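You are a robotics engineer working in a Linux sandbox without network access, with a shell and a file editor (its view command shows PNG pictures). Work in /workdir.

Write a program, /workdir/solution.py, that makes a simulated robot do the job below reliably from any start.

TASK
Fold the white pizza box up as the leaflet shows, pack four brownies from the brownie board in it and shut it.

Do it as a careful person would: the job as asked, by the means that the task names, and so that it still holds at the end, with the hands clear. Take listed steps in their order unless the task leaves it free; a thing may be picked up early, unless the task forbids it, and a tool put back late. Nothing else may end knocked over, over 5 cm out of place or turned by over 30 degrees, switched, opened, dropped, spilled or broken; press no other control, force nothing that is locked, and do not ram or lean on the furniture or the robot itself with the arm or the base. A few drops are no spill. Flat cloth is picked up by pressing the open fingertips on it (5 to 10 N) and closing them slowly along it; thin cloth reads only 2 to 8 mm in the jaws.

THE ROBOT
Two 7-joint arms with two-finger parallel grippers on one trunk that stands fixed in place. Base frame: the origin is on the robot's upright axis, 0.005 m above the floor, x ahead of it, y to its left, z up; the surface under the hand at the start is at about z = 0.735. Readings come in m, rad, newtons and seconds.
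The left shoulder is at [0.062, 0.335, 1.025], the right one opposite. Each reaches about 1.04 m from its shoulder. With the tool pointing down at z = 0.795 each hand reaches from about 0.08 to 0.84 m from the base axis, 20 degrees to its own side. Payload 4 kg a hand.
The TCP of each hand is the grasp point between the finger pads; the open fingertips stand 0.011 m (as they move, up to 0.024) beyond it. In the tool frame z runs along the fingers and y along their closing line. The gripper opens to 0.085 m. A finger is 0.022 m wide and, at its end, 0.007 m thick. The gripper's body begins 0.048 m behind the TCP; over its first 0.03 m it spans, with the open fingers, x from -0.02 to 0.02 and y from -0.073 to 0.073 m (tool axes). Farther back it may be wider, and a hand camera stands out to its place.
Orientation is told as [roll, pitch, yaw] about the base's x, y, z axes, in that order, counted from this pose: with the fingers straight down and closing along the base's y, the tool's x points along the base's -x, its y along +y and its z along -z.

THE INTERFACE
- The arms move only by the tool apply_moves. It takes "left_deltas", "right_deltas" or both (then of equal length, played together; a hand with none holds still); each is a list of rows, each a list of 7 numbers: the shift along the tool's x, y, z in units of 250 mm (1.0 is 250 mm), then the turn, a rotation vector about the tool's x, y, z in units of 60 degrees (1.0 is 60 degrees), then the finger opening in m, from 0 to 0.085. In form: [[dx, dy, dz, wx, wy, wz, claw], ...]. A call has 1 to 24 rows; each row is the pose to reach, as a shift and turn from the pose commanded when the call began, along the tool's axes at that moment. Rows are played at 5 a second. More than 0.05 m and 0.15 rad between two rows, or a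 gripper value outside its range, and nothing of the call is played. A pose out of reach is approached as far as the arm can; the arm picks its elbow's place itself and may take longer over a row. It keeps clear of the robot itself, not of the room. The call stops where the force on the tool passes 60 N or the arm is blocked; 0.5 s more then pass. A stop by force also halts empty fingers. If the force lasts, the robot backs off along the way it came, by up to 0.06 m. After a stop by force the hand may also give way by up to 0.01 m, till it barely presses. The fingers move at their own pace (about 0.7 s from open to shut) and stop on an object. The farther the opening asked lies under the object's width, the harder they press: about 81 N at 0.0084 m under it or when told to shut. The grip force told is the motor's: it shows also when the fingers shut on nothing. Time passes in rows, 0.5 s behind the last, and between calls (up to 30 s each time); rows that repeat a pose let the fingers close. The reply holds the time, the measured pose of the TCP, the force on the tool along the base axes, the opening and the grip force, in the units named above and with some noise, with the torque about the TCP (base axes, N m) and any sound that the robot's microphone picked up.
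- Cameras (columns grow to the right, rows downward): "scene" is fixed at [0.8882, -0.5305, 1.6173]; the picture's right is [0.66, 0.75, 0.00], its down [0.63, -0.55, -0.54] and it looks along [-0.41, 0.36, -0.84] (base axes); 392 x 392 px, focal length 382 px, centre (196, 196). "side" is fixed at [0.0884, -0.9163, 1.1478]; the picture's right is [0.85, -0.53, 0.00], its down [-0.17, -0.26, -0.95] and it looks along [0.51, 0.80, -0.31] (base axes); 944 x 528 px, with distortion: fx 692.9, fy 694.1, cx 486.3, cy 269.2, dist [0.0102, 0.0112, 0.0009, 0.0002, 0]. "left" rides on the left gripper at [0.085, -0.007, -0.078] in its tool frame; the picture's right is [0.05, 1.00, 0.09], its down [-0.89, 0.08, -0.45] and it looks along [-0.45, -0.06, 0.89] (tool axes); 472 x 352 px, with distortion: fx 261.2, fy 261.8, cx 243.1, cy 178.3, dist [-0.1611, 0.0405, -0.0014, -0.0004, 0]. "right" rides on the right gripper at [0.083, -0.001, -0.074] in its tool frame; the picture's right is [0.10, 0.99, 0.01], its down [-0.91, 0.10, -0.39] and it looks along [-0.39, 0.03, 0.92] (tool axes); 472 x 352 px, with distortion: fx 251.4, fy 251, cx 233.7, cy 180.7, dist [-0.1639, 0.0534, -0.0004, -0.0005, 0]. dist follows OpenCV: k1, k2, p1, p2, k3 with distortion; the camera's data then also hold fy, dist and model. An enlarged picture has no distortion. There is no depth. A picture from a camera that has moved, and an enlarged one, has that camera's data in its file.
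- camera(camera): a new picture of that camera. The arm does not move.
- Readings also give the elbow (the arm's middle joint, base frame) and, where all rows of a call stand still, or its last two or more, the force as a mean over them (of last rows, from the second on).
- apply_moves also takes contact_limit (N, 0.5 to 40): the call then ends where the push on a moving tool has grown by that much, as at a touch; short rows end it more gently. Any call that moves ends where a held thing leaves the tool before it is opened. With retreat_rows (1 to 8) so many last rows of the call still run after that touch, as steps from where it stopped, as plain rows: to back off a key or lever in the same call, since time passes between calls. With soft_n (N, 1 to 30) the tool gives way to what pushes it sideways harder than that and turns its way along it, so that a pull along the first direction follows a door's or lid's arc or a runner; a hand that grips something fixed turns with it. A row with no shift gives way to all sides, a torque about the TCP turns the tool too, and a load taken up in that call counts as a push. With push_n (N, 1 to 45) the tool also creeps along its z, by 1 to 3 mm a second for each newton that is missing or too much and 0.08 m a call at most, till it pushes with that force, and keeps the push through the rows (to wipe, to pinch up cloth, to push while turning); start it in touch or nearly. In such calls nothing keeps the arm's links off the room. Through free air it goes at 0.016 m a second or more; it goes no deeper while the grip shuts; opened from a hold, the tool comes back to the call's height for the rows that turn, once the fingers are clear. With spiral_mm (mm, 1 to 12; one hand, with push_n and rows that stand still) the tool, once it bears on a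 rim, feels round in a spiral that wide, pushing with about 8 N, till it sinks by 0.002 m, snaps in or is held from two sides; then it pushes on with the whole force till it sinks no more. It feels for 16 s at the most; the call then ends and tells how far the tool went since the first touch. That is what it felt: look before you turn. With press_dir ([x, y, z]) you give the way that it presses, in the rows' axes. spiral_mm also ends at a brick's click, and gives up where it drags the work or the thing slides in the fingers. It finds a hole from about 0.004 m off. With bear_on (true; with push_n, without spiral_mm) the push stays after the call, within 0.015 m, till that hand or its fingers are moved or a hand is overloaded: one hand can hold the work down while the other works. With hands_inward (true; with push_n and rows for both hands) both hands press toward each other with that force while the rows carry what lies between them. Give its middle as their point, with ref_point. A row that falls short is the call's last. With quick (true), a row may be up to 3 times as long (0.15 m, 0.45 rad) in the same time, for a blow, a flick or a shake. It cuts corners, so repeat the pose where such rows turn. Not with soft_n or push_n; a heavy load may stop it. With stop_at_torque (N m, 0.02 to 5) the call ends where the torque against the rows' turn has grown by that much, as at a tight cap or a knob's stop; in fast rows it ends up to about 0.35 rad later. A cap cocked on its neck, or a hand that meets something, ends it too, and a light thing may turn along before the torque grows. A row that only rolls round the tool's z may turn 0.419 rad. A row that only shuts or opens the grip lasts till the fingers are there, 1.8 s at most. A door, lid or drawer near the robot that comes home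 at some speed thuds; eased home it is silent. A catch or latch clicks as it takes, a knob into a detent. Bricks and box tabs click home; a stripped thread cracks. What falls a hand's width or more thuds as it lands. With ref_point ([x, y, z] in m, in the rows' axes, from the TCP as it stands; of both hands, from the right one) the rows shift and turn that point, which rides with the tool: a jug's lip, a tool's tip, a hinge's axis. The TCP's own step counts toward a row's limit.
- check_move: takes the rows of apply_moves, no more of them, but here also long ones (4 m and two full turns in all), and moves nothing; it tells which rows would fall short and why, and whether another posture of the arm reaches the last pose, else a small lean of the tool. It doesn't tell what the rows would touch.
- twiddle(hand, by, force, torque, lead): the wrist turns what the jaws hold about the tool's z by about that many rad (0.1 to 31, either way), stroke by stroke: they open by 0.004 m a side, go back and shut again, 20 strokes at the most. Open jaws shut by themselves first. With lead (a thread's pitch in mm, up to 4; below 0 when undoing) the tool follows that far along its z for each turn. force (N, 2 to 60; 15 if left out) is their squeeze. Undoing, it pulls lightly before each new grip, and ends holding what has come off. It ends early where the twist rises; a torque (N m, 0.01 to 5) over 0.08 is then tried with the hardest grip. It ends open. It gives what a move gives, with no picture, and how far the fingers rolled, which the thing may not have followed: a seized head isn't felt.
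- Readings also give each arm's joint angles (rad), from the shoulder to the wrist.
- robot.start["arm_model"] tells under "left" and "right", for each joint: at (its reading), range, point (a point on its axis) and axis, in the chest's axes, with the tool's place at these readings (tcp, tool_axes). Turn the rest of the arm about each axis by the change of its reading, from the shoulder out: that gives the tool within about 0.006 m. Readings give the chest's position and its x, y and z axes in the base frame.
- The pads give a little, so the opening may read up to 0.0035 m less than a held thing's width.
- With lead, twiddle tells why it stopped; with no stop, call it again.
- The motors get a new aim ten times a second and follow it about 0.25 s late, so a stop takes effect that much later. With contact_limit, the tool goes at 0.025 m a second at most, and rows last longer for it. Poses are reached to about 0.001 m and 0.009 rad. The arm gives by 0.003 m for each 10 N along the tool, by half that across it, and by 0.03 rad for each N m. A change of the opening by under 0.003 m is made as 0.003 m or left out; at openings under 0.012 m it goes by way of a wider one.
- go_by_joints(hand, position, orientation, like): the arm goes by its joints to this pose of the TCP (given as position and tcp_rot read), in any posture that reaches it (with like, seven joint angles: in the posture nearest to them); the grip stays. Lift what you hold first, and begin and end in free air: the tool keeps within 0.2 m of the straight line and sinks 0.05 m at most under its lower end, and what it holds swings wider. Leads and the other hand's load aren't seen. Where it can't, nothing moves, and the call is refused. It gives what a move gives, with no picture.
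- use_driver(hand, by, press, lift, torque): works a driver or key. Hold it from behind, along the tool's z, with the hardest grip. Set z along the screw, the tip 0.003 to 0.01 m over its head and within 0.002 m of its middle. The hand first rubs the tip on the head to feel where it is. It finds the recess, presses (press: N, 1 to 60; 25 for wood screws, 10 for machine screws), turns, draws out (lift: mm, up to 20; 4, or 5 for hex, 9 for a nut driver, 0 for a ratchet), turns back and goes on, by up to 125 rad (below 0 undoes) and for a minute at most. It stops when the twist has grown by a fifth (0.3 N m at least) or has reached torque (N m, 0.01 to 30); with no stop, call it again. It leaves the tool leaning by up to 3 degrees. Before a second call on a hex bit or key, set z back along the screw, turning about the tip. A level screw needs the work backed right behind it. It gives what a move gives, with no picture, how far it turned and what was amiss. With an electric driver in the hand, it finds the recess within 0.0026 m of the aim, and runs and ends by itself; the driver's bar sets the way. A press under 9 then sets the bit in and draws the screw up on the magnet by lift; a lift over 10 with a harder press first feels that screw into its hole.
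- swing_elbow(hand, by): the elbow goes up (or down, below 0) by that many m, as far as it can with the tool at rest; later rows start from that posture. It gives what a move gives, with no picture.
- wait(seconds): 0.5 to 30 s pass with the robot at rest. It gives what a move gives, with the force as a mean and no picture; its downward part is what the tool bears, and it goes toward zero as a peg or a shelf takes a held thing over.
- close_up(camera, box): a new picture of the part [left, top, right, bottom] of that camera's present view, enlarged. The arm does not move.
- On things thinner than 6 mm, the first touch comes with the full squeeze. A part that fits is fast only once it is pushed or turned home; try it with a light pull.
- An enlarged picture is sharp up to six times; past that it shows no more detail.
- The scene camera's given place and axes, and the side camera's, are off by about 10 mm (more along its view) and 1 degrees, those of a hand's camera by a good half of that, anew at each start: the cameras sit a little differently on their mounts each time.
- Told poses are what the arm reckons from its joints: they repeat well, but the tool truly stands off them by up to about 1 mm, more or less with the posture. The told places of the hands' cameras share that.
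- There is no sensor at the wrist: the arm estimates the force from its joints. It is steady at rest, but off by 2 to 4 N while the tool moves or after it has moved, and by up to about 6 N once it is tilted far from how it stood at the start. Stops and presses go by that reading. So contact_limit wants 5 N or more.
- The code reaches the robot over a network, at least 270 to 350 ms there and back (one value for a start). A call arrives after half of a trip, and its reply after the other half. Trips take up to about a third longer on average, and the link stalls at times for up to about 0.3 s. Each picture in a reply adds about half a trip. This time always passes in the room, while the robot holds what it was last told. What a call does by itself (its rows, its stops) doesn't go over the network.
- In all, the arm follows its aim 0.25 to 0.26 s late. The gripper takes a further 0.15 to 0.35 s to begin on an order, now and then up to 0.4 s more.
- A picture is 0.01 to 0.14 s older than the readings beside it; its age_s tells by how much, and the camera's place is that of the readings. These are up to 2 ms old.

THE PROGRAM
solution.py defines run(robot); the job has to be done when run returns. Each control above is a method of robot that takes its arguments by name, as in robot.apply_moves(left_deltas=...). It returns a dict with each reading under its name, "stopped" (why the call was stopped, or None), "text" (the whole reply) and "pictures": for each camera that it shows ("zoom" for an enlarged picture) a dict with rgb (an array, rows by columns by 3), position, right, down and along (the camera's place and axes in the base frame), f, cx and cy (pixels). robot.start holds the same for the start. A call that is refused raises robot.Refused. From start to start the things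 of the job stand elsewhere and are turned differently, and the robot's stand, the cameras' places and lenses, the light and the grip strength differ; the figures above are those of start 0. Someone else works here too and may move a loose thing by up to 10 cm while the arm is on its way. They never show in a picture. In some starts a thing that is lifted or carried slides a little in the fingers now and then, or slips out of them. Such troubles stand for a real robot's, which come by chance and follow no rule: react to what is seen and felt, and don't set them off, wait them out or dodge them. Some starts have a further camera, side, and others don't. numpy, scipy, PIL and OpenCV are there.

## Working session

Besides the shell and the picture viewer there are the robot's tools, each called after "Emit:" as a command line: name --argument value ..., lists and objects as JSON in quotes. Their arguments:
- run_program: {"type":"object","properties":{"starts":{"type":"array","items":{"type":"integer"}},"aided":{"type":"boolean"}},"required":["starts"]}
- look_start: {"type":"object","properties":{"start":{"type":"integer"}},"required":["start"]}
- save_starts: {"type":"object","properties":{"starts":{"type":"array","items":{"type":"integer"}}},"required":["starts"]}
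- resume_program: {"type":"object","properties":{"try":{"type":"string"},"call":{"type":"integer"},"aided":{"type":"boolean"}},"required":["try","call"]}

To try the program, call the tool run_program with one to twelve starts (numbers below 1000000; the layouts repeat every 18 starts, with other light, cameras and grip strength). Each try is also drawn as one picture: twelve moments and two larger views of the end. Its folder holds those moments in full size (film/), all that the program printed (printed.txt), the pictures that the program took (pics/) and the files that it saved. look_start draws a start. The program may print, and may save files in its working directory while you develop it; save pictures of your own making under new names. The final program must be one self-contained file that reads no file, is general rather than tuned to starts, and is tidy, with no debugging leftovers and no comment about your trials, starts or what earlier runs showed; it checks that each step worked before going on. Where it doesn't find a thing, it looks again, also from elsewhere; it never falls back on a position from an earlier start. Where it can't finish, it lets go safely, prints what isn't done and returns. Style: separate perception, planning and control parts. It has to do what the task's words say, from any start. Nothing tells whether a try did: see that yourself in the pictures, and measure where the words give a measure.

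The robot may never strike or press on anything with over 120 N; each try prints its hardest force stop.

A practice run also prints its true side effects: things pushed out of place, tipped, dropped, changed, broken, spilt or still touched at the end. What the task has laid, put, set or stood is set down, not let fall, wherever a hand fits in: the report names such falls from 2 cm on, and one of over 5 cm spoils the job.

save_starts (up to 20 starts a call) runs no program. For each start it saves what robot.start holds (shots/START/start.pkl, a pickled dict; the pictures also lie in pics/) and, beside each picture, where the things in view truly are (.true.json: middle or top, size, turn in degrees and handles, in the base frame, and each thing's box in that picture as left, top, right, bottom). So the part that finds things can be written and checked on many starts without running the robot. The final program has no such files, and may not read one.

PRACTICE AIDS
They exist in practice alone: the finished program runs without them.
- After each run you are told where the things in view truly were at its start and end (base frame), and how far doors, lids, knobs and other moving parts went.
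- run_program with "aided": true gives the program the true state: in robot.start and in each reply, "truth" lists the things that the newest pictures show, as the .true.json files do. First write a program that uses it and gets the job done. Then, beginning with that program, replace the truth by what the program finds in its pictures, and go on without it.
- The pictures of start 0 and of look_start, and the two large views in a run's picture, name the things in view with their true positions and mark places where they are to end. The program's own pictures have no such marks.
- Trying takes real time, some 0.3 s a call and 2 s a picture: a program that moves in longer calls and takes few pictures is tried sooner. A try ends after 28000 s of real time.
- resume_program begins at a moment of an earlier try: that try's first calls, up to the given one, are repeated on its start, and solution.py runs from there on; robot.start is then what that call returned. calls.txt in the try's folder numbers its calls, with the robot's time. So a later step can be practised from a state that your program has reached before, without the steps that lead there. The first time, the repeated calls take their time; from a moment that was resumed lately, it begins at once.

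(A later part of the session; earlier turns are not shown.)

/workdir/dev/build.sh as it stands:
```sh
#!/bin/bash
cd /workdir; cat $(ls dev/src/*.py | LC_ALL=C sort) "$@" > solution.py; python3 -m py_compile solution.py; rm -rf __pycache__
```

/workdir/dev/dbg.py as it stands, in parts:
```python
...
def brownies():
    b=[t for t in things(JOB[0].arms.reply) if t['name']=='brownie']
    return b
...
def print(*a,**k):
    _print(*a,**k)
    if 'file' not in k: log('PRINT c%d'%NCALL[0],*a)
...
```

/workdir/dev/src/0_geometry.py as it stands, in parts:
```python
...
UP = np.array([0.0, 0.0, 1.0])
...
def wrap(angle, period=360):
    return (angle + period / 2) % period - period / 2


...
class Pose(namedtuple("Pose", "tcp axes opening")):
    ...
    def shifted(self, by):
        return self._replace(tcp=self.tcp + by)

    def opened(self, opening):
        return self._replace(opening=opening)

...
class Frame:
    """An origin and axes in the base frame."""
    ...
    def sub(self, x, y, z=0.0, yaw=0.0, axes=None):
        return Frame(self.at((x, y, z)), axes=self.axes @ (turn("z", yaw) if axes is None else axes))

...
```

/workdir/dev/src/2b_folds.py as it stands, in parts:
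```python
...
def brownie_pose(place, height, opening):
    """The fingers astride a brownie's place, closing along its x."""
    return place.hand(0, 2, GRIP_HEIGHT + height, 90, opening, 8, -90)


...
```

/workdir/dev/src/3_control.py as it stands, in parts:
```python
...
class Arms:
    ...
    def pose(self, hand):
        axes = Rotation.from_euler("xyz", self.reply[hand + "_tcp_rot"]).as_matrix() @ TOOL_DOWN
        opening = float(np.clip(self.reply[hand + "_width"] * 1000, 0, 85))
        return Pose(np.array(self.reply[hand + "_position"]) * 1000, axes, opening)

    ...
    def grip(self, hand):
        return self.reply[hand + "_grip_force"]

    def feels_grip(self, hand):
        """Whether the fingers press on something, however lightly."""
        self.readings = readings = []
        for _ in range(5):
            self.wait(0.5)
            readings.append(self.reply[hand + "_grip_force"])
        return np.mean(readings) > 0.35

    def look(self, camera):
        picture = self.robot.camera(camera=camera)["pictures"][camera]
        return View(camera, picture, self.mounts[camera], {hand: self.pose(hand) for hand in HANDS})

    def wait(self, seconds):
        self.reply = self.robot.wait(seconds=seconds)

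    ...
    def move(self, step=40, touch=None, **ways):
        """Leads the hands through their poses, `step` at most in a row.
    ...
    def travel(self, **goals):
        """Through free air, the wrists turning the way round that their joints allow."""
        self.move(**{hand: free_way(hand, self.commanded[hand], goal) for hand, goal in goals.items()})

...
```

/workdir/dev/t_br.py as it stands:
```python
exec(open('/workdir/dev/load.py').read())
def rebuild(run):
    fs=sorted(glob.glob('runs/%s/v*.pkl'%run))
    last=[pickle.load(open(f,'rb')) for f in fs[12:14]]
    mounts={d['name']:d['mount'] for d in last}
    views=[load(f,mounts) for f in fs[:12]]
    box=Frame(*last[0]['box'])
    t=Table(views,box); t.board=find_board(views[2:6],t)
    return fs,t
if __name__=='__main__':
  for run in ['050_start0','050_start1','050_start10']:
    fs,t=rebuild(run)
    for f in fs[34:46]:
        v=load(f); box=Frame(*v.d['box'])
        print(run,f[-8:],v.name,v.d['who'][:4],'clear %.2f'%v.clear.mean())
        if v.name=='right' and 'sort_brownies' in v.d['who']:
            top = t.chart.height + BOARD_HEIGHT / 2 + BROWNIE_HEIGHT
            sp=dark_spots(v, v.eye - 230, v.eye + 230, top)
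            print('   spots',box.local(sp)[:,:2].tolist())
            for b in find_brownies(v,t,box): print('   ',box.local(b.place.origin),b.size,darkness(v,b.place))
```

```bash
cd /workdir && for r in runs/06[7-9]* runs/07[0-6]*; do echo "== $r"; sed -n '/^    j=restored/,$p' $r/solution.py | grep -vE "restored|try:|except|FAILED|log\('END" | grep -E "squeeze|for |twiddle|sq|PATS" | cut -c9-210 | head -6; grep -v '^  !' $r/log.txt | cut -c1-330 | head -5; done
```

```text
== runs/067_start8
for q in (1,2,3,4,5,6,7,8,9,10,11,12,13):
    for _ in range(4): A.wait(0.5); g.append(A.grip('right')); w.append(A.pose('right').opening)
PRINT c11 1 0.6 [0.4, 1.4, 1.0, 1.1, 0.9]
PRINT c19 2 0.6 [0.0, 0.0, 0.1, 0.1, 0.0]
PRINT c26 3 4.1 [1.3, 1.0, 1.0, 1.2, 1.0]
PRINT c33 4 4.9 [1.0, 1.4, 1.0, 1.5, 1.1]
PRINT c40 5 4.6 [1.5, 1.2, 1.3, 1.5, 1.7]
== runs/068_start8
for q in (7.2,10.4):
for k in range(3): A.wait(.5); st('w')
PRINT c0 time: 675.7
left_position: [0.4798, 0.4, 1.0306]
left_tcp_rot: [-0.005, 0.0, 2.093]
left_ft_force: [1.7, 0.1, 0.5]
left_wrist_torque: [0.02, 0.09, -0.11]
== runs/069_start8
A.look('right'); print([b for b in brownies() if abs(b['centre'][1]+.118)<.01])
for q in (4.0,7.2,10.4):
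PRINT c0 start 0.3 0.3 [-2.8  0.5 -1.5]
PRINT c1 [{'name': 'brownie', 'centre': [0.425, -0.118, 0.764], 'size': [0.047, 0.047, 0.025], 'yaw': -171.0, 'tilt': 0, 'foot_top_z': [0.751, 0.776]}]
PRINT c2 4.0 5.0 1.4 [-2.1  0.8 -0.6]
PRINT c3 w 5.0 1.2 [-1.9  0.9 -0.5]
PRINT c4 7.2 7.3 2.6 [-2.5  0.7 -1.2]
== runs/070_start8
B=[t for t in brownies() if t['centre'][1]<0]; size=47
for t,pat in zip(B,([-0.3,2.8,5.9],[4.5],[7.5])):
    for k in range(36):
        go(-6); f=''.join(go(q) or '.' for q in pat)
PRINT c86 [-0.3, 2.8, 5.9] ..!6/0.7 ...6/1.6 ...5/1.6 ...5/0.2 ...5/1.1 ...6/1.6 ...6/0.7 ...5/1.2 ...5/1.1 ...5/0.4 ...5/0.4 ...6/1.2 ...6/0.9 ...5/0.6 ...5/0.4 ...5/1.0 ...6/0.9 ...6/0.3 ...6/0.1 ...6/0.5
PRINT c162 [4.5] .4/1.3 .4/1.8 .5/1.3 .5/1.6 .2/0.9 .4/0.8 .4/1.4 .4/1.3 .4/1.3 .4/1.6 .4/1.2 .4/1.1 .4/1.1 .4/0.9 .4/1.2 .4/0.7 .4/0.9 .4/0.7 .4/1.4 .4/1.1 .4/1.3 .4/1.1 .4/1.0 .4/0.8 .4/0.7 .4/1.1 .4/1.1 .4/1.6 .4/1.1 .4/0.4 .4/0.7 .4/0.6 .4/0.9 .4/1.3 .4/1.6 .4/1.6
PRINT c238 [7.5] .8/9.6 .7/1.1 .6/0.9 .6/1.0 .7/1.5 .7/1.0 .7/1.7 .7/1.2 .6/1.0 .6/0.5 .7/1.1 .7/1.3 .7/1.0 .7/1.2 .6/1.0 .6/0.5 .7/1.1 .7/1.3 .7/1.3 .6/0.7 .6/1.1 .7/1.0 .7/0.9 .7/1.1 .6/1.4 .7/0.8 .7/1.0 .7/1.7 .7/0.9 .6/1.5 .7/1.2 .7/0.8 .7/1.2 .7/1.0 .6/1.0 .7/1.4
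END 
== runs/071_start8
B=[t for t in brownies() if t['centre'][1]<0]; size=47
r=robot.check_move(right_deltas=[[0,0,0,0,0,0,.08]]); print([k for k in r if 'right' in k or 'time' in k])
r=robot.camera(camera='scene'); print([k for k in r if 'right' in k or 'time' in k])
for t,pat in zip(B,([-0.3,2.8,5.9],[4.5],[7.5])):
    for k in range(3):
        for q in pat:
PRINT c2 []
PRINT c2 []
PRINT c8 2.8  1.5s 2.5/1.4 2.9s 2.5/1.7 4.3s 2.1/1.2 5.6s 2.5/0.7
PRINT c10 5.9  1.5s 13.9/10.7 2.8s 5.7/1.6 4.3s 5.7/0.5 5.7s 5.7/0.9
PRINT c15 2.8  1.6s 2.5/0.1 2.9s 2.5/0.1 4.2s 2.5/0.1 5.6s 2.5/0.1
== runs/072_start8
for pat in ([-6,2],[-1,2.2],[-6,4.5],[-6,7.5],[-6,10],[-25,7.5],[-6,2,5.2],[-6,2,9]):
    for k in range(14):
        for q in pat[:-1]: go(q,2)
PRINT c43 [-6, 2] F0.8 0.3 -0.1 -0.5 -0.1 -0.5 -0.5 -0.9 -0.1 -0.1 -0.5 -0.5 -0.5 -0.1 -0.1
PRINT c86 [-1, 2.2] F0.5 -0.7 -0.7(8/5) -0.7 -0.3 -0.3 -0.3 -0.7 -0.7 -0.7 -0.3 -0.3 -0.3 -0.7 -0.7
PRINT c129 [-6, 4.5] F0.4 -0.3 -1.1(5/25) -0.3 -0.3 -0.3 -0.7 -1.1 -1.1 -0.3 -0.7 -0.7 -0.7 -1.1 0.1
PRINT c171 [-6, 7.5] F1.9 -0.2 -0.2 1.0 -0.2 1.4 0.2 -0.2 1.0 -0.2 1.4 0.2 -0.2 0.6 1.4
PRINT c213 [-6, 10] F3.9 -0.3 1.2 -0.3 0.5 0.9 -0.7 0.9 -0.3 1.6 0.9 -0.3 1.2 -0.3 0.9
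== runs/073_start1
PATS=[(7.5,7.5),(10,10),(8,6.6),(9.5,6.3)]
B=[t for t in brownies() if t['centre'][1]<0]
for t,(q1,q2) in zip(B,PATS):
    for k in range(22):
PRINT c77 45.0 7.5 7.5 6.8/2.3 6.8/1.7 6.5/0.4! 7.6/1.2 6.8/0.9 8.3/1.4 6.5/1.0(4/1)! 7.6/1.1 6.8/1.3 8.6/1.4 6.8/1.2 9.0/1.3 6.8/1.0(14/9)! 9.0/1.5 7.6/0.8 6.8/0.4 9.0/0.6 9.0/0.9 6.8/1.0(15/8)! 6.8/0.9 9.0/0.8 6.1/0.0(13/11)!
PRINT c156 45.0 10 10 8.6/2.9 8.6/3.3 8.3/3.3 9.7/0.9(8/3)! 9.4/0.4 9.7/0.7(12/4)! 9.0/1.4! 9.7/0.7 9.4/0.2 10.1/1.3 9.7/1.2 9.4/0.7 10.4/1.2 9.7/0.8(9/5)! 9.4/0.8 9.4/0.8(10/5)! 9.0/1.1(16/10)! 9.4/1.1(12/20)! 9.7/1.7(10/4)! 11.5/0.8 9.4/1.3(16/11)! 9.4/0.2
PRINT c226 45.0 8 6.6 5.8/1.8 6.1/2.1 5.8/1.5 6.1/2.2 5.8/1.4 6.1/1.7 6.5/1.1(-1/0) 6.1/0.8 6.1/1.0 6.1/1.0 7.9/1.1 6.5/1.2 6.1/1.3 6.1/1.0 5.8/2.0 7.9/0.9 6.5/0.8 6.1/1.1 6.5/1.1 5.8/1.3 6.1/0.9 5.8/1.6
PRINT c296 45.0 9.5 6.3 5.4/1.8 5.8/1.5 5.8/1.5 5.8/0.9 5.8/0.9 5.8/1.8 5.8/1.6 7.9/1.7 1.4/2.0(5/0) 5.4/1.2 6.1/1.0 5.8/0.8 6.1/1.0(-4/0) 5.8/1.2 2.5/1.5(5/0) 5.4/0.6 6.1/1.1 5.8/0.8 5.8/0.3 6.5/0.1 5.8/1.1 5.4/0.7
END 
== runs/074_start1
PATS={'d3':([3],0),'d6':([6.5],0),'d6m':([6.5]*10,1),'dith':(D,0),'dithm':(D,1),'r.5':(R(.5),0),'r.5m':(R(.5),1),'r3m':(R(3.1)+[6.5]*5,1),'Pm':([7.5]+[6.1]*7,1),'r1.6m':(R(1.6)+[6.5]*4,1)}
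B=[t for t in brownies() if t['centre'][1]<0]
res={n:[] for n in PATS}; L=A.commanded['left']
for t in B:
    for k in range(REP):
      for name,(qs,moving) in PATS.items():
PRINT c164 45.0 31.8
PRINT c329 45.0 27.1
PRINT c493 45.0 24.8
PRINT c658 45.0 26.8
PRINT c660 d3 !......+.......+..!. [-1.  -0.3  0.3] F0.9
== runs/075_start1
B=[t for t in brownies() if t['centre'][1]<0]
res={n:[] for n in (1,2,3,4,5,7,10)}; L=A.commanded['left']; air=[]; flip=[0]
    for i in range(n): flip[0]=4-flip[0]; o.append(L.shifted(flip[0]*UP))
for n in (1,2,3):
    for k in range(14):
for t in B:
PRINT c44 air 1 0/0 0/0 0/0 0/0 0/0 0/0 0/0 0/0 0/0 0/0 0/0 0/0 0/0 0/0
PRINT c86 air 2 0/0 0/0 0/0 0/0 0/0 0/0 0/0 0/0 0/0 0/0 0/0 0/0 0/0 0/0
PRINT c128 air 3 0/0 0/0 0/0 0/0 0/0 0/0 0/0 0/0 0/0 0/0 0/0 0/0 0/0 0/0
PRINT c592 1 -1/2 -1/2! -1/2! -0/3 -1/2 -1/2 -1/3 -2/3!! -1/2 -1/3 -0/1 -1/2 -1/1 -1/2 -1/2 -1/2 -1/1 -0/2 -1/2 -1/3
PRINT c592 2 0/2+ -0/1 -0/3 -1/3 -1/2 -1/2 1/6! -1/2 -1/10 -2/4 -1/5 -1/2 4/15! -1/2 -1/3 -1/3 -2/5 -1/1 7/9! 1/5!
== runs/076_start1
REP=20; PATS=[[6,6,13],[13],[10]*4+[8.8],[10.5]*4+[7.2]]
B=[t for t in brownies() if t['centre'][1]<0]
for t,qs in zip(B,PATS):
    for k in range(REP):
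        A.move(right=[brownie_pose(place,0,size-q) for q in qs]); a=size-A.pose('right').opening; g=A.grip('right'); ts.append(A.reply['time']-t0)
        if sum('!' in x for x in o)>1: break
PRINT c42 [6, 6, 13] t1.7 11.9/4.4 11.5/4.0 11.5/4.2 11.5/4.4 11.9/5.5 11.5/4.0 11.2/3.8 13.0/1.1(12/4)! 12.6/1.0 12.2/1.1 12.6/1.1 12.6/0.5(18/0)!
PRINT c81 [13] t1.5 11.9/4.6 11.2/4.8 11.5/5.4 11.2/4.1 11.5/4.5 11.9/3.8 11.9/3.9 11.5/3.4 13.0/1.2(12/3)! 12.6/1.2 12.2/1.2(14/7)!
PRINT c146 [10, 10, 10, 10, 8.8] t1.9 8.3/3.5 8.6/1.1! 8.3/1.6(7/0) 9.7/1.3 9.4/0.9 8.3/1.1(10/1) 9.4/1.0 9.7/1.3 9.4/0.9 8.6/1.2 10.1/1.5(8/0) 9.7/0.9 9.4/1.2 10.1/0.9 9.7/0.9 9.4/1.0 10.1/0.8 9.7/1.7 9.4/0.6 8.6/1.4(8/0)
PRINT c167 [10.5, 10.5, 10.5, 10.5, 7.2] t2.4 6.1/0.8 6.5/1.3! 6.1/1.1 6.1/0.5 6.5/0.6!
END 
```

```bash
cd /workdir && grep -v '^  !' runs/074_start1/log.txt | tail -11 | cut -c12-100; grep -v '^  !' runs/075_start1/log.txt | tail -8 | cut -c12-200; sed -n '/^    j=restored/,$p' runs/075_start1/solution.py | cut -c9-200 | sed -n '6,24p'; sed -n '/^    j=restored/,$p' runs/073_start1/solution.py | cut -c9-200 | sed -n '10,18p'
```

```text
d3 !......+.......+..!. [-1.  -0.3  0.3] F0.9
d6 ...!.........!!.+... [-1.1 -0.5  0.3] F1.6
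d6m .................... [-1.2 -0.8 -0.1] F1.8
dith !.................!. [-0.9 -0.3  0.8] F1.8
dithm .!.....!.....!..!... [-1.1 -0.4  0.1] F1.9
r.5 !.!!.!!........!.!.! [-1.1 -0.5  0.6] F1.5
r.5m !.++!!.!!.!!!..!.... [-1.3 -0.7  1.2] F1.6
r3m ....!......!...+!... [-0.9 -0.3  0.3] F1.5
Pm ........!........... [-1.  -0.6  0.1] F1.4
r1.6m .++....!!.+!....+... [-1.  -0.3  0.7] F2.2

1 -1/2 -1/2! -1/2! -0/3 -1/2 -1/2 -1/3 -2/3!! -1/2 -1/3 -0/1 -1/2 -1/1 -1/2 -1/2 -1/2 -1/1 -0/2 -1/2 -1/3
2 0/2+ -0/1 -0/3 -1/3 -1/2 -1/2 1/6! -1/2 -1/10 -2/4 -1/5 -1/2 4/15! -1/2 -1/3 -1/3 -2/5 -1/1 7/9! 1/5!
3 -1/2 -1/2 -1/1 -0/2 0/3+ -0/3 -1/2 -1/3 -1/3 0/16! 0/8! -1/2 -0/8! -1/2 -1/3 -1/2 -1/2 -1/2! -0/1 5/14!
4 -1/2 -1/2 -0/2 -1/1 -1/2 -1/2 -1/2 -0/1 -1/3 -0/2 -0/1 -1/1! -0/2! -1/3 -1/2 -1/1 0/2 -1/3 -0/2 0/2!
5 -0/2 -1/2 -1/1 -1/1 -1/2 0/1! -1/2! -1/2 0/2 -1/2 -1/1 -1/1 -1/2 -0/3 -1/2! -1/2 -1/1! -1/2 -0/2 0/2+
7 -0/2 -1/1! -0/2 -1/2 -1/2 -1/2 -0/1! -1/2 -1/2 -1/2 -0/2 -0/0! -1/3 -0/2 0/3!+ -1/2 -0/1 -1/2! -1/2 -1/2
10 -1/2 -1/2 -1/1 -0/2 -1/2 -1/2 -1/2 -1/2 -1/2 -1/2!! -1/2 -0/1 -1/3 -0/2 -1/2! -1/2 -1/1 -1/2 -1/2 -1/2

res={n:[] for n in (1,2,3,4,5,7,10)}; L=A.commanded['left']; air=[]; flip=[0]
def wig(n):
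    o=[]
    for i in range(n): flip[0]=4-flip[0]; o.append(L.shifted(flip[0]*UP))
    return o
p=A.commanded['right']
for n in (1,2,3):
    o=[]
    for k in range(14):
        A.move(right=[p.opened(53)]*3); A.move(right=[p.opened(38.5)]*n,left=wig(n)); o.append('%.0f/%.0f'%(38.5-A.pose('right').opening,A.grip('right'))); A.wait(.5)
    print('air',n,*o)
for t in B:
    size=size0=t['size'][0]*1000
    place=Frame([*np.array(t['centre'][:2])*1000,t['foot_top_z'][0]*1000],wrap(t['yaw'],90))
    A.travel(right=brownie_pose(place, 60, size + 15)); A.move(12,right=[brownie_pose(place,0,size+15)])
    for k in range(5):
      for n in res:
        A.move(right=[brownie_pose(place,0,size+8)]*3); c=NCALL[0]
        A.move(right=[brownie_pose(place,0,size-6.5)]*n,left=wig(n)); a=size-6.5-A.pose('right').opening; g=A.grip('right')
    A.travel(right=brownie_pose(place, 60, size + 15)); A.move(12,right=[brownie_pose(place,0,size+15)])
    out=[]
    for k in range(22):
        A.move(right=[brownie_pose(place,0 if q1==q2 else 4,size+8)]*3)
        A.move(right=[brownie_pose(place,0,size-q1)]+[brownie_pose(place,0,size-q2)]*(0 if q1==q2 else 3))
        a=size-A.pose('right').opening; f=A.grip('right'); n=NCALL[0]
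        A.move(right=[brownie_pose(place,0,size-q2)]*3); b=size-A.pose('right').opening
        out.append('%.1f/%.1f'%(b,A.grip('right'))+('(%.0f/%.0f)'%(a,f) if abs(a-b)>.9 or f>A.grip('right')+1.5 else '')+'!'*(NCALL[0]-n-1))
    print(size,q1,q2,' '.join(out))
```

```bash
cd /workdir && cat > /tmp/code <<'EOF'
A.move(right=[A.pose('right').shifted(160*UP).opened(85)])
A.look('right')
B=[t for t in brownies() if t['centre'][1]<0]
def near(p):
    A.look('right'); t=min(brownies(),key=lambda t:np.linalg.norm(np.array(t['centre'])*1000-p.origin)); return t
for n,t in enumerate(B):
    size=t['size'][0]*1000
    place=Frame([*np.array(t['centre'][:2])*1000,t['foot_top_z'][0]*1000],wrap(t['yaw'],90)); z0=t['centre'][2]*1000
    A.travel(right=brownie_pose(place, 60, size + 15)); A.move(12,right=[brownie_pose(place,0,size+15)])
    if n<2:
      o=[]
      for q in (3,4,5,6,7,8):
        w=size-q
        A.move(right=[brownie_pose(place,0,size+8)]*4); A.move(right=[brownie_pose(place,0,w)]); A.move(right=[brownie_pose(place,0,w)]*9)
        A.feels_grip('right'); o.append('q%d %.1f F%.1f'%(q,size-A.pose('right').opening,np.mean(A.readings)))
        A.move(10 if n else 3,right=[brownie_pose(place,18,w)]); t=near(place); o.append('[%.0f'%(t['centre'][2]*1000-z0-18))
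        A.move(10,right=[brownie_pose(place.sub(0,y,yaw=y),18,w) for y in (20,-20,20,-20,20,0)]*2)
        t=near(place); o.append('%.0f t%d s%.0f]'%(t['centre'][2]*1000-z0-18,t['tilt'],min(t['size'][:2])*1000)); A.move(5,right=[brownie_pose(place,0,w)])
        place=Frame([*np.array(t['centre'][:2])*1000,place.origin[2]],place.yaw)
      print(*o)
    else:
      for by,lead,force in ((-0.1,-1,3),(-0.3,-4,2)) if n==2 else ((-4,-1,3),):
        A.move(right=[brownie_pose(place,0,size+8)]*4)
        A.reply=r=A.robot.twiddle(hand='right',by=by,force=force,lead=lead)
        print(by,force,'sq%.1f'%(size-A.pose('right').opening),A.grip('right'),r['time'],[l[:260] for l in r['text'].split('\n') if not re.match('left|right_|chest|time',l)])
        A.commanded['right']=A.wanted['right']=A.pose('right'); t=near(place); print(t)
    A.move(right=[A.commanded['right'].opened(size+12)]*4); A.move(right=[A.commanded['right'].shifted(60*UP)])
EOF
python3 dev/resume.py 081_2:62:283 "$(cat /tmp/code)"
```

```text
[('081_2:62:283', 634.4)]
```

Emit:
resume_program --try "081_start2" --call 283 --aided true

```text
start 2: the program ran to its end; ended at 1044 s after 211 calls; force stops 0; side effects: brownie broken; brownie broken; brownie broken; picture: runs/082_start2/film.png
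truly, at the start (base frame, m): white pizza box middle [0.477, 0.198, 0.736], turned -92.0 degrees; brownie middle [0.445, -0.04, 0.761], turned -142.0 degrees; white pizza box inside top [0.479, 0.198, 0.737], turned -92.0 degrees; brownie middle [0.418, -0.147, 0.761], turned 60.0 degrees; brownie middle [0.503, -0.207, 0.761], turned -26.0 degrees; brownie middle [0.539, -0.077, 0.761], turned -102.0 degrees; brownie board middle [0.472, -0.126, 0.741], turned 67.0 degrees; white pizza box back wall middle [0.575, 0.194, 0.736], turned to -0.0 degrees (shut 90.0, open 0.0); white pizza box right side middle [0.473, 0.09, 0.736], turned to 0.0 degrees (shut 90.0, open 0.0); white pizza box right back ear middle [0.57, 0.086, 0.736], turned to 0.0 degrees (shut 90.0, open 0.0); box leaflet middle [0.759, -0.16, 0.867], turned -87.0 degrees; white pizza box front wall middle [0.379, 0.202, 0.736], turned to -0.0 degrees (shut 90.0, open 0.0); white pizza box left side middle [0.481, 0.306, 0.736], turned to 0.0 degrees (shut 90.0, open 0.0); white pizza box left back ear middle [0.579, 0.302, 0.736], turned to 0.0 degrees (shut 90.0, open 0.0); white pizza box lid middle [0.668, 0.191, 0.736], turned to 0.0 degrees (shut 90.0, open 0.0); white pizza box right front ear middle [0.372, 0.094, 0.736], turned to -0.0 degrees (shut 90.0, open 0.0)
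truly, at the end (base frame, m): white pizza box middle [0.459, 0.189, 0.736], turned -30.0 degrees; brownie middle [0.42, -0.007, 0.761], turned -142.0 degrees; white pizza box inside top [0.46, 0.19, 0.737], turned -30.0 degrees; brownie middle [0.437, -0.114, 0.761], turned 60.0 degrees; brownie middle [0.504, -0.206, 0.761], turned -9.0 degrees; brownie middle [0.538, -0.076, 0.761], turned -102.0 degrees; brownie board middle [0.472, -0.126, 0.741], turned 67.0 degrees; white pizza box lid flap middle [0.534, 0.316, 0.909], turned to 49.7 degrees (shut 90.0, open 0.0); white pizza box right front ear middle [0.473, 0.095, 0.758], turned to 89.5 degrees (shut 90.0, open 0.0); white pizza box left lid wing middle [0.45, 0.334, 0.834], turned to 92.0 degrees (shut 90.0, open 0.0); box leaflet middle [0.759, -0.16, 0.867], turned -87.0 degrees; white pizza box lid middle [0.527, 0.305, 0.827], turned to 41.1 degrees (shut 90.0, open 0.0); white pizza box right side middle [0.534, 0.145, 0.758], turned to 89.5 degrees (shut 90.0, open 0.0); white pizza box wall top middle [0.422, 0.125, 0.78], turned to 81.2 degrees (shut 90.0, open 0.0); white pizza box front wall middle [0.42, 0.123, 0.758], turned to 89.4 degrees (shut 90.0, open 0.0); white pizza box inner wall middle [0.424, 0.129, 0.759], turned to 97.8 degrees (shut 90.0, open 0.0)
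truly, parts that move: white pizza box back wall turns from 90 (shut) to 0 (open) degrees: -0 at the start, -0.2 to 82.7 on the way, 31.4 at the end; white pizza box right side turns from 90 (shut) to 0 (open) degrees: 0 at the start, 0 to 140.6 on the way, 89.5 at the end; white pizza box right back ear turns from 90 (shut) to 0 (open) degrees: 0 at the start, -13.1 to 172 on the way, 92.9 at the end; white pizza box front wall turns from 90 (shut) to 0 (open) degrees: -0 at the start, -0 to 90.6 on the way, 89.4 at the end; white pizza box left side turns from 90 (shut) to 0 (open) degrees: 0 at the start, 0 to 142.3 on the way, 89.7 at the end; white pizza box left back ear turns from 90 (shut) to 0 (open) degrees: 0 at the start, -17.6 to 172 on the way, 92.5 at the end; white pizza box lid turns from 90 (shut) to 0 (open) degrees: 0 at the start, 0 to 82.6 on the way, 41.1 at the end; white pizza box right front ear turns from 90 (shut) to 0 (open) degrees: -0 at the start, -13.1 to 145 on the way, 89.5 at the end
q3 2.4 F1.1 [-18 -18 t0 s48] q4 3.6 F0.7 [-18 -18 t0 s48] q5 4.4 F1.2 [-18 -18 t0 s48] q6 5.7 F0.7 [-14 -18 t0 s48] q7 6.4 F0.9 [-11 -18 t0 s48] q8 8.0 F1.4 [-1 -6 t13 s48]
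q3 2.8 F1.0 [-8 -18 t0 s48] q4 3.6 F1.0 [-4 -18 t0 s48] q5 4.4 F1.1 [-4 -18 t0 s48] q6 5.2 F1.5 [-2 -18 t0 s48] q7 6.4 F1.1 [0 0 t0 s48] q8 7.2 F1.1 [-8 -18 t0 s48]
-0.1 3 sq29.6 68.4 1020.5 ['fingers rolled: 0.0', 'strokes: 0', 'stopped: the grip shut on nothing']
{'name': 'brownie', 'centre': [0.503, -0.205, 0.761], 'size': [0.048, 0.048, 0.026], 'yaw': -26.0, 'tilt': 0, 'foot_top_z': [0.747, 0.774]}
-0.3 2 sq22.4 0.1 1028.6 ['fingers rolled: -0.297', 'strokes: 1']
{'name': 'brownie', 'centre': [0.504, -0.206, 0.761], 'size': [0.048, 0.048, 0.026], 'yaw': -9.0, 'tilt': 0, 'foot_top_z': [0.747, 0.774]}
-4 3 sq23.6 51.7 1039.5 ['fingers rolled: 0.0', 'strokes: 0', 'stopped: the grip shut on nothing']
{'name': 'brownie', 'centre': [0.538, -0.075, 0.761], 'size': [0.048, 0.048, 0.026], 'yaw': -102.0, 'tilt': 0, 'foot_top_z': [0.747, 0.774]}
```

```bash
cd /workdir && grep '^  !' runs/082_start2/log.txt | cut -c1-60; cat > /tmp/code <<'EOF'
A.move(right=[A.pose('right').shifted(160*UP).opened(85)])
A.look('right')
B=[t for t in brownies() if t['centre'][1]<0]
def near(p):
    A.look('right'); t=min(brownies(),key=lambda t:np.linalg.norm(np.array(t['centre'])*1000-p.origin)); return t
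for q,t in zip((5,7,9,11),B):
    size=t['size'][0]*1000
    place=Frame([*np.array(t['centre'][:2])*1000,t['foot_top_z'][0]*1000],wrap(t['yaw'],90)); z0=t['centre'][2]*1000
    A.travel(right=brownie_pose(place, 60, size + 15)); A.move(12,right=[brownie_pose(place,0,size+15)])
    o=['q%d'%q]; w=size-q
    A.move(right=[brownie_pose(place,0,size+8)]*4); A.move(right=[brownie_pose(place,0,w)])
    for k in range(8): o.append('%.1f/%.1f'%(size-A.pose('right').opening,A.grip('right'))); A.wait(.5)
    f0=A.force('right')
    A.move(5,right=[brownie_pose(place,18,w)])
    for k in range(5): t=near(place); o.append('[%.0f t%d %.1f]'%(t['centre'][2]*1000-z0-18,t['tilt'],A.grip('right'))); A.wait(2)
    o.append(np.round(A.force('right')-f0,1))
    A.move(10,right=[brownie_pose(place.sub(0,y,yaw=y),18,w) for y in (20,-20,20,-20,20,0)]*2)
    t=near(place); o.append('moved [%.0f t%d]'%(t['centre'][2]*1000-z0-18,t['tilt'])); A.move(5,right=[brownie_pose(place,0,w)])
    print(*o)
    A.move(right=[A.commanded['right'].opened(size+12)]*4); A.move(right=[A.commanded['right'].shifted(60*UP)])
EOF
python3 dev/resume.py 081_2:62:283 "$(cat /tmp/code)"
```

```text
  ! c22 stopped in row 1 (right hand): the held thing left t
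  ! c74 stopped in row 4 (right hand): the held thing left t
  ! c147 stopped in row 1 (right hand): the held thing left 
  ! c179 stopped in row 3 (right hand): the held thing left 
[('081_2:62:283', 634.4)]
```

Emit:
resume_program --try "081_start2" --call 283 --aided true

```text
start 2: the program ran to its end; ended at 860 s after 123 calls; force stops 0; side effects: none; picture: runs/083_start2/film.png
truly, at the start (base frame, m): white pizza box middle [0.477, 0.198, 0.736], turned -92.0 degrees; brownie middle [0.445, -0.04, 0.761], turned -142.0 degrees; white pizza box inside top [0.479, 0.198, 0.737], turned -92.0 degrees; brownie middle [0.418, -0.147, 0.761], turned 60.0 degrees; brownie middle [0.503, -0.207, 0.761], turned -26.0 degrees; brownie middle [0.539, -0.077, 0.761], turned -102.0 degrees; brownie board middle [0.472, -0.126, 0.741], turned 67.0 degrees; white pizza box back wall middle [0.575, 0.194, 0.736], turned to -0.0 degrees (shut 90.0, open 0.0); white pizza box right side middle [0.473, 0.09, 0.736], turned to 0.0 degrees (shut 90.0, open 0.0); white pizza box right back ear middle [0.57, 0.086, 0.736], turned to 0.0 degrees (shut 90.0, open 0.0); box leaflet middle [0.759, -0.16, 0.867], turned -87.0 degrees; white pizza box front wall middle [0.379, 0.202, 0.736], turned to -0.0 degrees (shut 90.0, open 0.0); white pizza box left side middle [0.481, 0.306, 0.736], turned to 0.0 degrees (shut 90.0, open 0.0); white pizza box left back ear middle [0.579, 0.302, 0.736], turned to 0.0 degrees (shut 90.0, open 0.0); white pizza box lid middle [0.668, 0.191, 0.736], turned to 0.0 degrees (shut 90.0, open 0.0); white pizza box right front ear middle [0.372, 0.094, 0.736], turned to -0.0 degrees (shut 90.0, open 0.0)
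truly, at the end (base frame, m): white pizza box middle [0.459, 0.189, 0.736], turned -30.0 degrees; brownie middle [0.442, -0.037, 0.761], turned -142.0 degrees; white pizza box inside top [0.46, 0.19, 0.737], turned -30.0 degrees; brownie middle [0.418, -0.147, 0.761], turned 60.0 degrees; brownie middle [0.503, -0.206, 0.761], turned -26.0 degrees; brownie middle [0.539, -0.077, 0.761], turned -102.0 degrees; brownie board middle [0.472, -0.126, 0.741], turned 67.0 degrees; white pizza box lid flap middle [0.534, 0.316, 0.909], turned to 49.7 degrees (shut 90.0, open 0.0); white pizza box left lid wing middle [0.45, 0.334, 0.834], turned to 92.0 degrees (shut 90.0, open 0.0); box leaflet middle [0.759, -0.16, 0.867], turned -87.0 degrees; white pizza box lid middle [0.527, 0.305, 0.827], turned to 41.1 degrees (shut 90.0, open 0.0); white pizza box right side middle [0.534, 0.145, 0.758], turned to 89.5 degrees (shut 90.0, open 0.0); white pizza box wall top middle [0.422, 0.125, 0.78], turned to 81.2 degrees (shut 90.0, open 0.0); white pizza box front wall middle [0.42, 0.123, 0.758], turned to 89.4 degrees (shut 90.0, open 0.0); white pizza box inner wall middle [0.424, 0.129, 0.759], turned to 97.8 degrees (shut 90.0, open 0.0); white pizza box right lid wing middle [0.59, 0.252, 0.834], turned to 94.3 degrees (shut 90.0, open 0.0)
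truly, parts that move: white pizza box back wall turns from 90 (shut) to 0 (open) degrees: -0 at the start, -0 to 31.4 on the way, 31.4 at the end; white pizza box right side turns from 90 (shut) to 0 (open) degrees: 0 at the start, 0 to 89.5 on the way, 89.5 at the end; white pizza box right back ear turns from 90 (shut) to 0 (open) degrees: 0 at the start, 0 to 92.9 on the way, 92.9 at the end; white pizza box front wall turns from 90 (shut) to 0 (open) degrees: -0 at the start, -0 to 89.4 on the way, 89.4 at the end; white pizza box left side turns from 90 (shut) to 0 (open) degrees: 0 at the start, 0 to 89.7 on the way, 89.7 at the end; white pizza box left back ear turns from 90 (shut) to 0 (open) degrees: 0 at the start, 0 to 92.5 on the way, 92.5 at the end; white pizza box lid turns from 90 (shut) to 0 (open) degrees: 0 at the start, 0 to 41.1 on the way, 41.1 at the end; white pizza box right front ear turns from 90 (shut) to 0 (open) degrees: -0 at the start, -0 to -0 on the way, -0 at the end
q5 4.4/1.6 4.4/0.8 4.4/1.4 4.4/0.8 4.4/0.6 4.8/1.0 4.4/1.0 4.4/1.8 [-18 t0 0.8] [-18 t0 0.3] [-18 t0 0.7] [-18 t0 0.6] [-18 t0 1.7] [ 2.7  0.2 -0.9] moved [-18 t0]
q7 8.0/1.0 8.4/1.5 8.4/1.2 8.4/1.7 8.4/1.7 8.4/1.4 8.4/1.7 8.4/1.1 [-1 t0 1.4] [-1 t0 1.6] [-1 t0 1.4] [-1 t0 1.5] [-1 t0 1.6] [-1.3 -0.8 -0.5] moved [-1 t0]
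q9 9.2/1.9 8.8/2.1 8.8/2.0 8.8/2.0 8.8/1.8 8.8/1.7 8.8/1.7 8.8/2.5 [0 t0 2.2] [0 t0 2.0] [0 t0 1.8] [0 t0 1.8] [0 t0 2.4] [-0.2  1.3  0.3] moved [-1 t0]
q11 10.4/4.0 10.4/3.0 10.4/3.2 10.4/3.7 10.4/2.9 10.4/3.4 10.4/3.2 10.4/3.0 [-1 t0 2.7] [-1 t0 2.8] [-1 t0 2.6] [-1 t0 3.8] [-1 t0 3.3] [-0.9  2.4 -1.8] moved [-1 t0]
```

```bash
cd /workdir && cat > /tmp/head <<'EOF'
A.move(right=[A.pose('right').shifted(160*UP).opened(85)])
A.look('right')
B=[t for t in brownies() if t['centre'][1]<0]
def near(p):
    A.look('right'); t=min(brownies(),key=lambda t:np.linalg.norm(np.array(t['centre'])*1000-p.origin)); return t
class S: pass
def goto(t,diag):
    S.size=t['size'][0]*1000*(1.414 if diag else 1); S.z0=t['centre'][2]*1000
    S.place=Frame([*np.array(t['centre'][:2])*1000,t['foot_top_z'][0]*1000],wrap(t['yaw']+45*diag,90)); S.wide=min(85,S.size+15)
    A.travel(right=brownie_pose(S.place, 60, S.wide)); A.move(12,right=[brownie_pose(S.place,0,S.wide)])
def close(q,n=5):
    c=NCALL[0]; S.w=S.size-q; A.move(right=[brownie_pose(S.place,0,S.w)]*n); e='!'*(NCALL[0]-c-1)
    A.feels_grip('right'); return 'q%.1f:%.1f/%.1f%s'%(q,S.size-A.pose('right').opening,np.mean(A.readings),e)
def lift():
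    A.move(10,right=[brownie_pose(S.place,18,S.w)]); t=near(S.place); a=t['centre'][2]*1000-S.z0-18
    if a>-8: A.move(10,right=[brownie_pose(S.place.sub(0,y,yaw=y),18,S.w) for y in (20,-20,20,-20,20,0)]); t=near(S.place)
    A.move(5,right=[brownie_pose(S.place,0,S.w)]); return '[%.0f %.0f t%d y%d]'%(a,t['centre'][2]*1000-S.z0-18,t['tilt'],wrap(t['yaw']-S.place.yaw,90))
def leave():
    A.move(right=[A.commanded['right'].opened(S.wide)]*4); A.move(right=[A.commanded['right'].shifted(60*UP)])
EOF
cat /tmp/head - > /tmp/code <<'EOF'
goto(B[0],1); print('diag',close(-2.2),close(1),close(4.2),close(7.4),lift(),close(10.6),lift(),close(13.8),close(17),close(7.4),close(4.2)); leave()
goto(B[1],1); print('diag',close(8),lift(),close(-8),close(8),lift()); leave()
for t in B[2:]:
    goto(t,0); o=[close(-2),close(1.2)]
    for k in range(3): o+=[close(S.size-A.pose('right').opening+2.0),lift()]
    print('face',*o); leave()
EOF
python3 dev/resume.py 081_2:62:283 "$(cat /tmp/code)"
```

```text
[('081_2:62:283', 634.4)]
```

Emit:
resume_program --try "081_start2" --call 283 --aided true

```text
start 2: the program ran to its end; ended at 949 s after 206 calls; force stops 0; side effects: none; picture: runs/084_start2/film.png
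truly, at the start (base frame, m): white pizza box middle [0.477, 0.198, 0.736], turned -92.0 degrees; brownie middle [0.445, -0.04, 0.761], turned -142.0 degrees; white pizza box inside top [0.479, 0.198, 0.737], turned -92.0 degrees; brownie middle [0.418, -0.147, 0.761], turned 60.0 degrees; brownie middle [0.503, -0.207, 0.761], turned -26.0 degrees; brownie middle [0.539, -0.077, 0.761], turned -102.0 degrees; brownie board middle [0.472, -0.126, 0.741], turned 67.0 degrees; white pizza box back wall middle [0.575, 0.194, 0.736], turned to -0.0 degrees (shut 90.0, open 0.0); white pizza box right side middle [0.473, 0.09, 0.736], turned to 0.0 degrees (shut 90.0, open 0.0); white pizza box right back ear middle [0.57, 0.086, 0.736], turned to 0.0 degrees (shut 90.0, open 0.0); box leaflet middle [0.759, -0.16, 0.867], turned -87.0 degrees; white pizza box front wall middle [0.379, 0.202, 0.736], turned to -0.0 degrees (shut 90.0, open 0.0); white pizza box left side middle [0.481, 0.306, 0.736], turned to 0.0 degrees (shut 90.0, open 0.0); white pizza box left back ear middle [0.579, 0.302, 0.736], turned to 0.0 degrees (shut 90.0, open 0.0); white pizza box lid middle [0.668, 0.191, 0.736], turned to 0.0 degrees (shut 90.0, open 0.0); white pizza box right front ear middle [0.372, 0.094, 0.736], turned to -0.0 degrees (shut 90.0, open 0.0)
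truly, at the end (base frame, m): white pizza box middle [0.459, 0.189, 0.736], turned -30.0 degrees; brownie middle [0.445, -0.04, 0.761], turned -131.0 degrees; white pizza box inside top [0.46, 0.19, 0.737], turned -30.0 degrees; brownie middle [0.418, -0.146, 0.761], turned 61.0 degrees; brownie middle [0.503, -0.207, 0.761], turned -26.0 degrees; brownie middle [0.539, -0.076, 0.761], turned -102.0 degrees; brownie board middle [0.472, -0.126, 0.741], turned 67.0 degrees; white pizza box lid flap middle [0.534, 0.316, 0.909], turned to 49.7 degrees (shut 90.0, open 0.0); white pizza box left lid wing middle [0.45, 0.334, 0.834], turned to 92.0 degrees (shut 90.0, open 0.0); box leaflet middle [0.759, -0.16, 0.867], turned -87.0 degrees; white pizza box lid middle [0.527, 0.305, 0.827], turned to 41.1 degrees (shut 90.0, open 0.0); white pizza box right side middle [0.534, 0.145, 0.758], turned to 89.5 degrees (shut 90.0, open 0.0); white pizza box wall top middle [0.422, 0.125, 0.78], turned to 81.2 degrees (shut 90.0, open 0.0); white pizza box front wall middle [0.42, 0.123, 0.758], turned to 89.4 degrees (shut 90.0, open 0.0); white pizza box inner wall middle [0.424, 0.129, 0.759], turned to 97.8 degrees (shut 90.0, open 0.0); white pizza box right lid wing middle [0.59, 0.252, 0.834], turned to 94.3 degrees (shut 90.0, open 0.0)
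truly, parts that move: white pizza box back wall turns from 90 (shut) to 0 (open) degrees: -0 at the start, -0 to 31.4 on the way, 31.4 at the end; white pizza box right side turns from 90 (shut) to 0 (open) degrees: 0 at the start, 0 to 89.5 on the way, 89.5 at the end; white pizza box right back ear turns from 90 (shut) to 0 (open) degrees: 0 at the start, 0 to 92.9 on the way, 92.9 at the end; white pizza box front wall turns from 90 (shut) to 0 (open) degrees: -0 at the start, -0 to 89.4 on the way, 89.4 at the end; white pizza box left side turns from 90 (shut) to 0 (open) degrees: 0 at the start, 0 to 89.7 on the way, 89.7 at the end; white pizza box left back ear turns from 90 (shut) to 0 (open) degrees: 0 at the start, 0 to 92.5 on the way, 92.5 at the end; white pizza box lid turns from 90 (shut) to 0 (open) degrees: 0 at the start, 0 to 41.1 on the way, 41.1 at the end; white pizza box right front ear turns from 90 (shut) to 0 (open) degrees: -0 at the start, -0 to -0 on the way, -0 at the end
diag q-2.2:-2.5/0.0 q1.0:0.2/0.4 q4.2:4.3/0.5 q7.4:7.5/0.5 [-4 -18 t0 y-42] q10.6:9.9/1.2 [0 -14 t1 y-38] q13.8:13.4/2.2 q17.0:18.3/5.3 q7.4:7.5/0.6 q4.2:4.3/0.5
diag q8.0:8.3/1.0 [-1 -1 t0 y-44] q-8.0:-8.9/0.0 q8.0:7.9/1.1 [0 -1 t0 y-44]
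face q-2.0:-1.6/0.0 q1.2:1.3/0.8 q3.3:4.0/1.7 [-13 -13 t1 y0] q6.0:6.7/1.0 [0 0 t0 y0] q8.7:8.4/1.8 [0 0 t0 y0]
face q-2.0:-2.4/0.1 q1.2:0.4/0.9 q2.4:2.4/1.7 [-14 -14 t1 y0] q4.0:4.0/0.9! [-9 -9 t1 y0] q6.0:5.7/1.3! [-2 -18 t0 y0]
```

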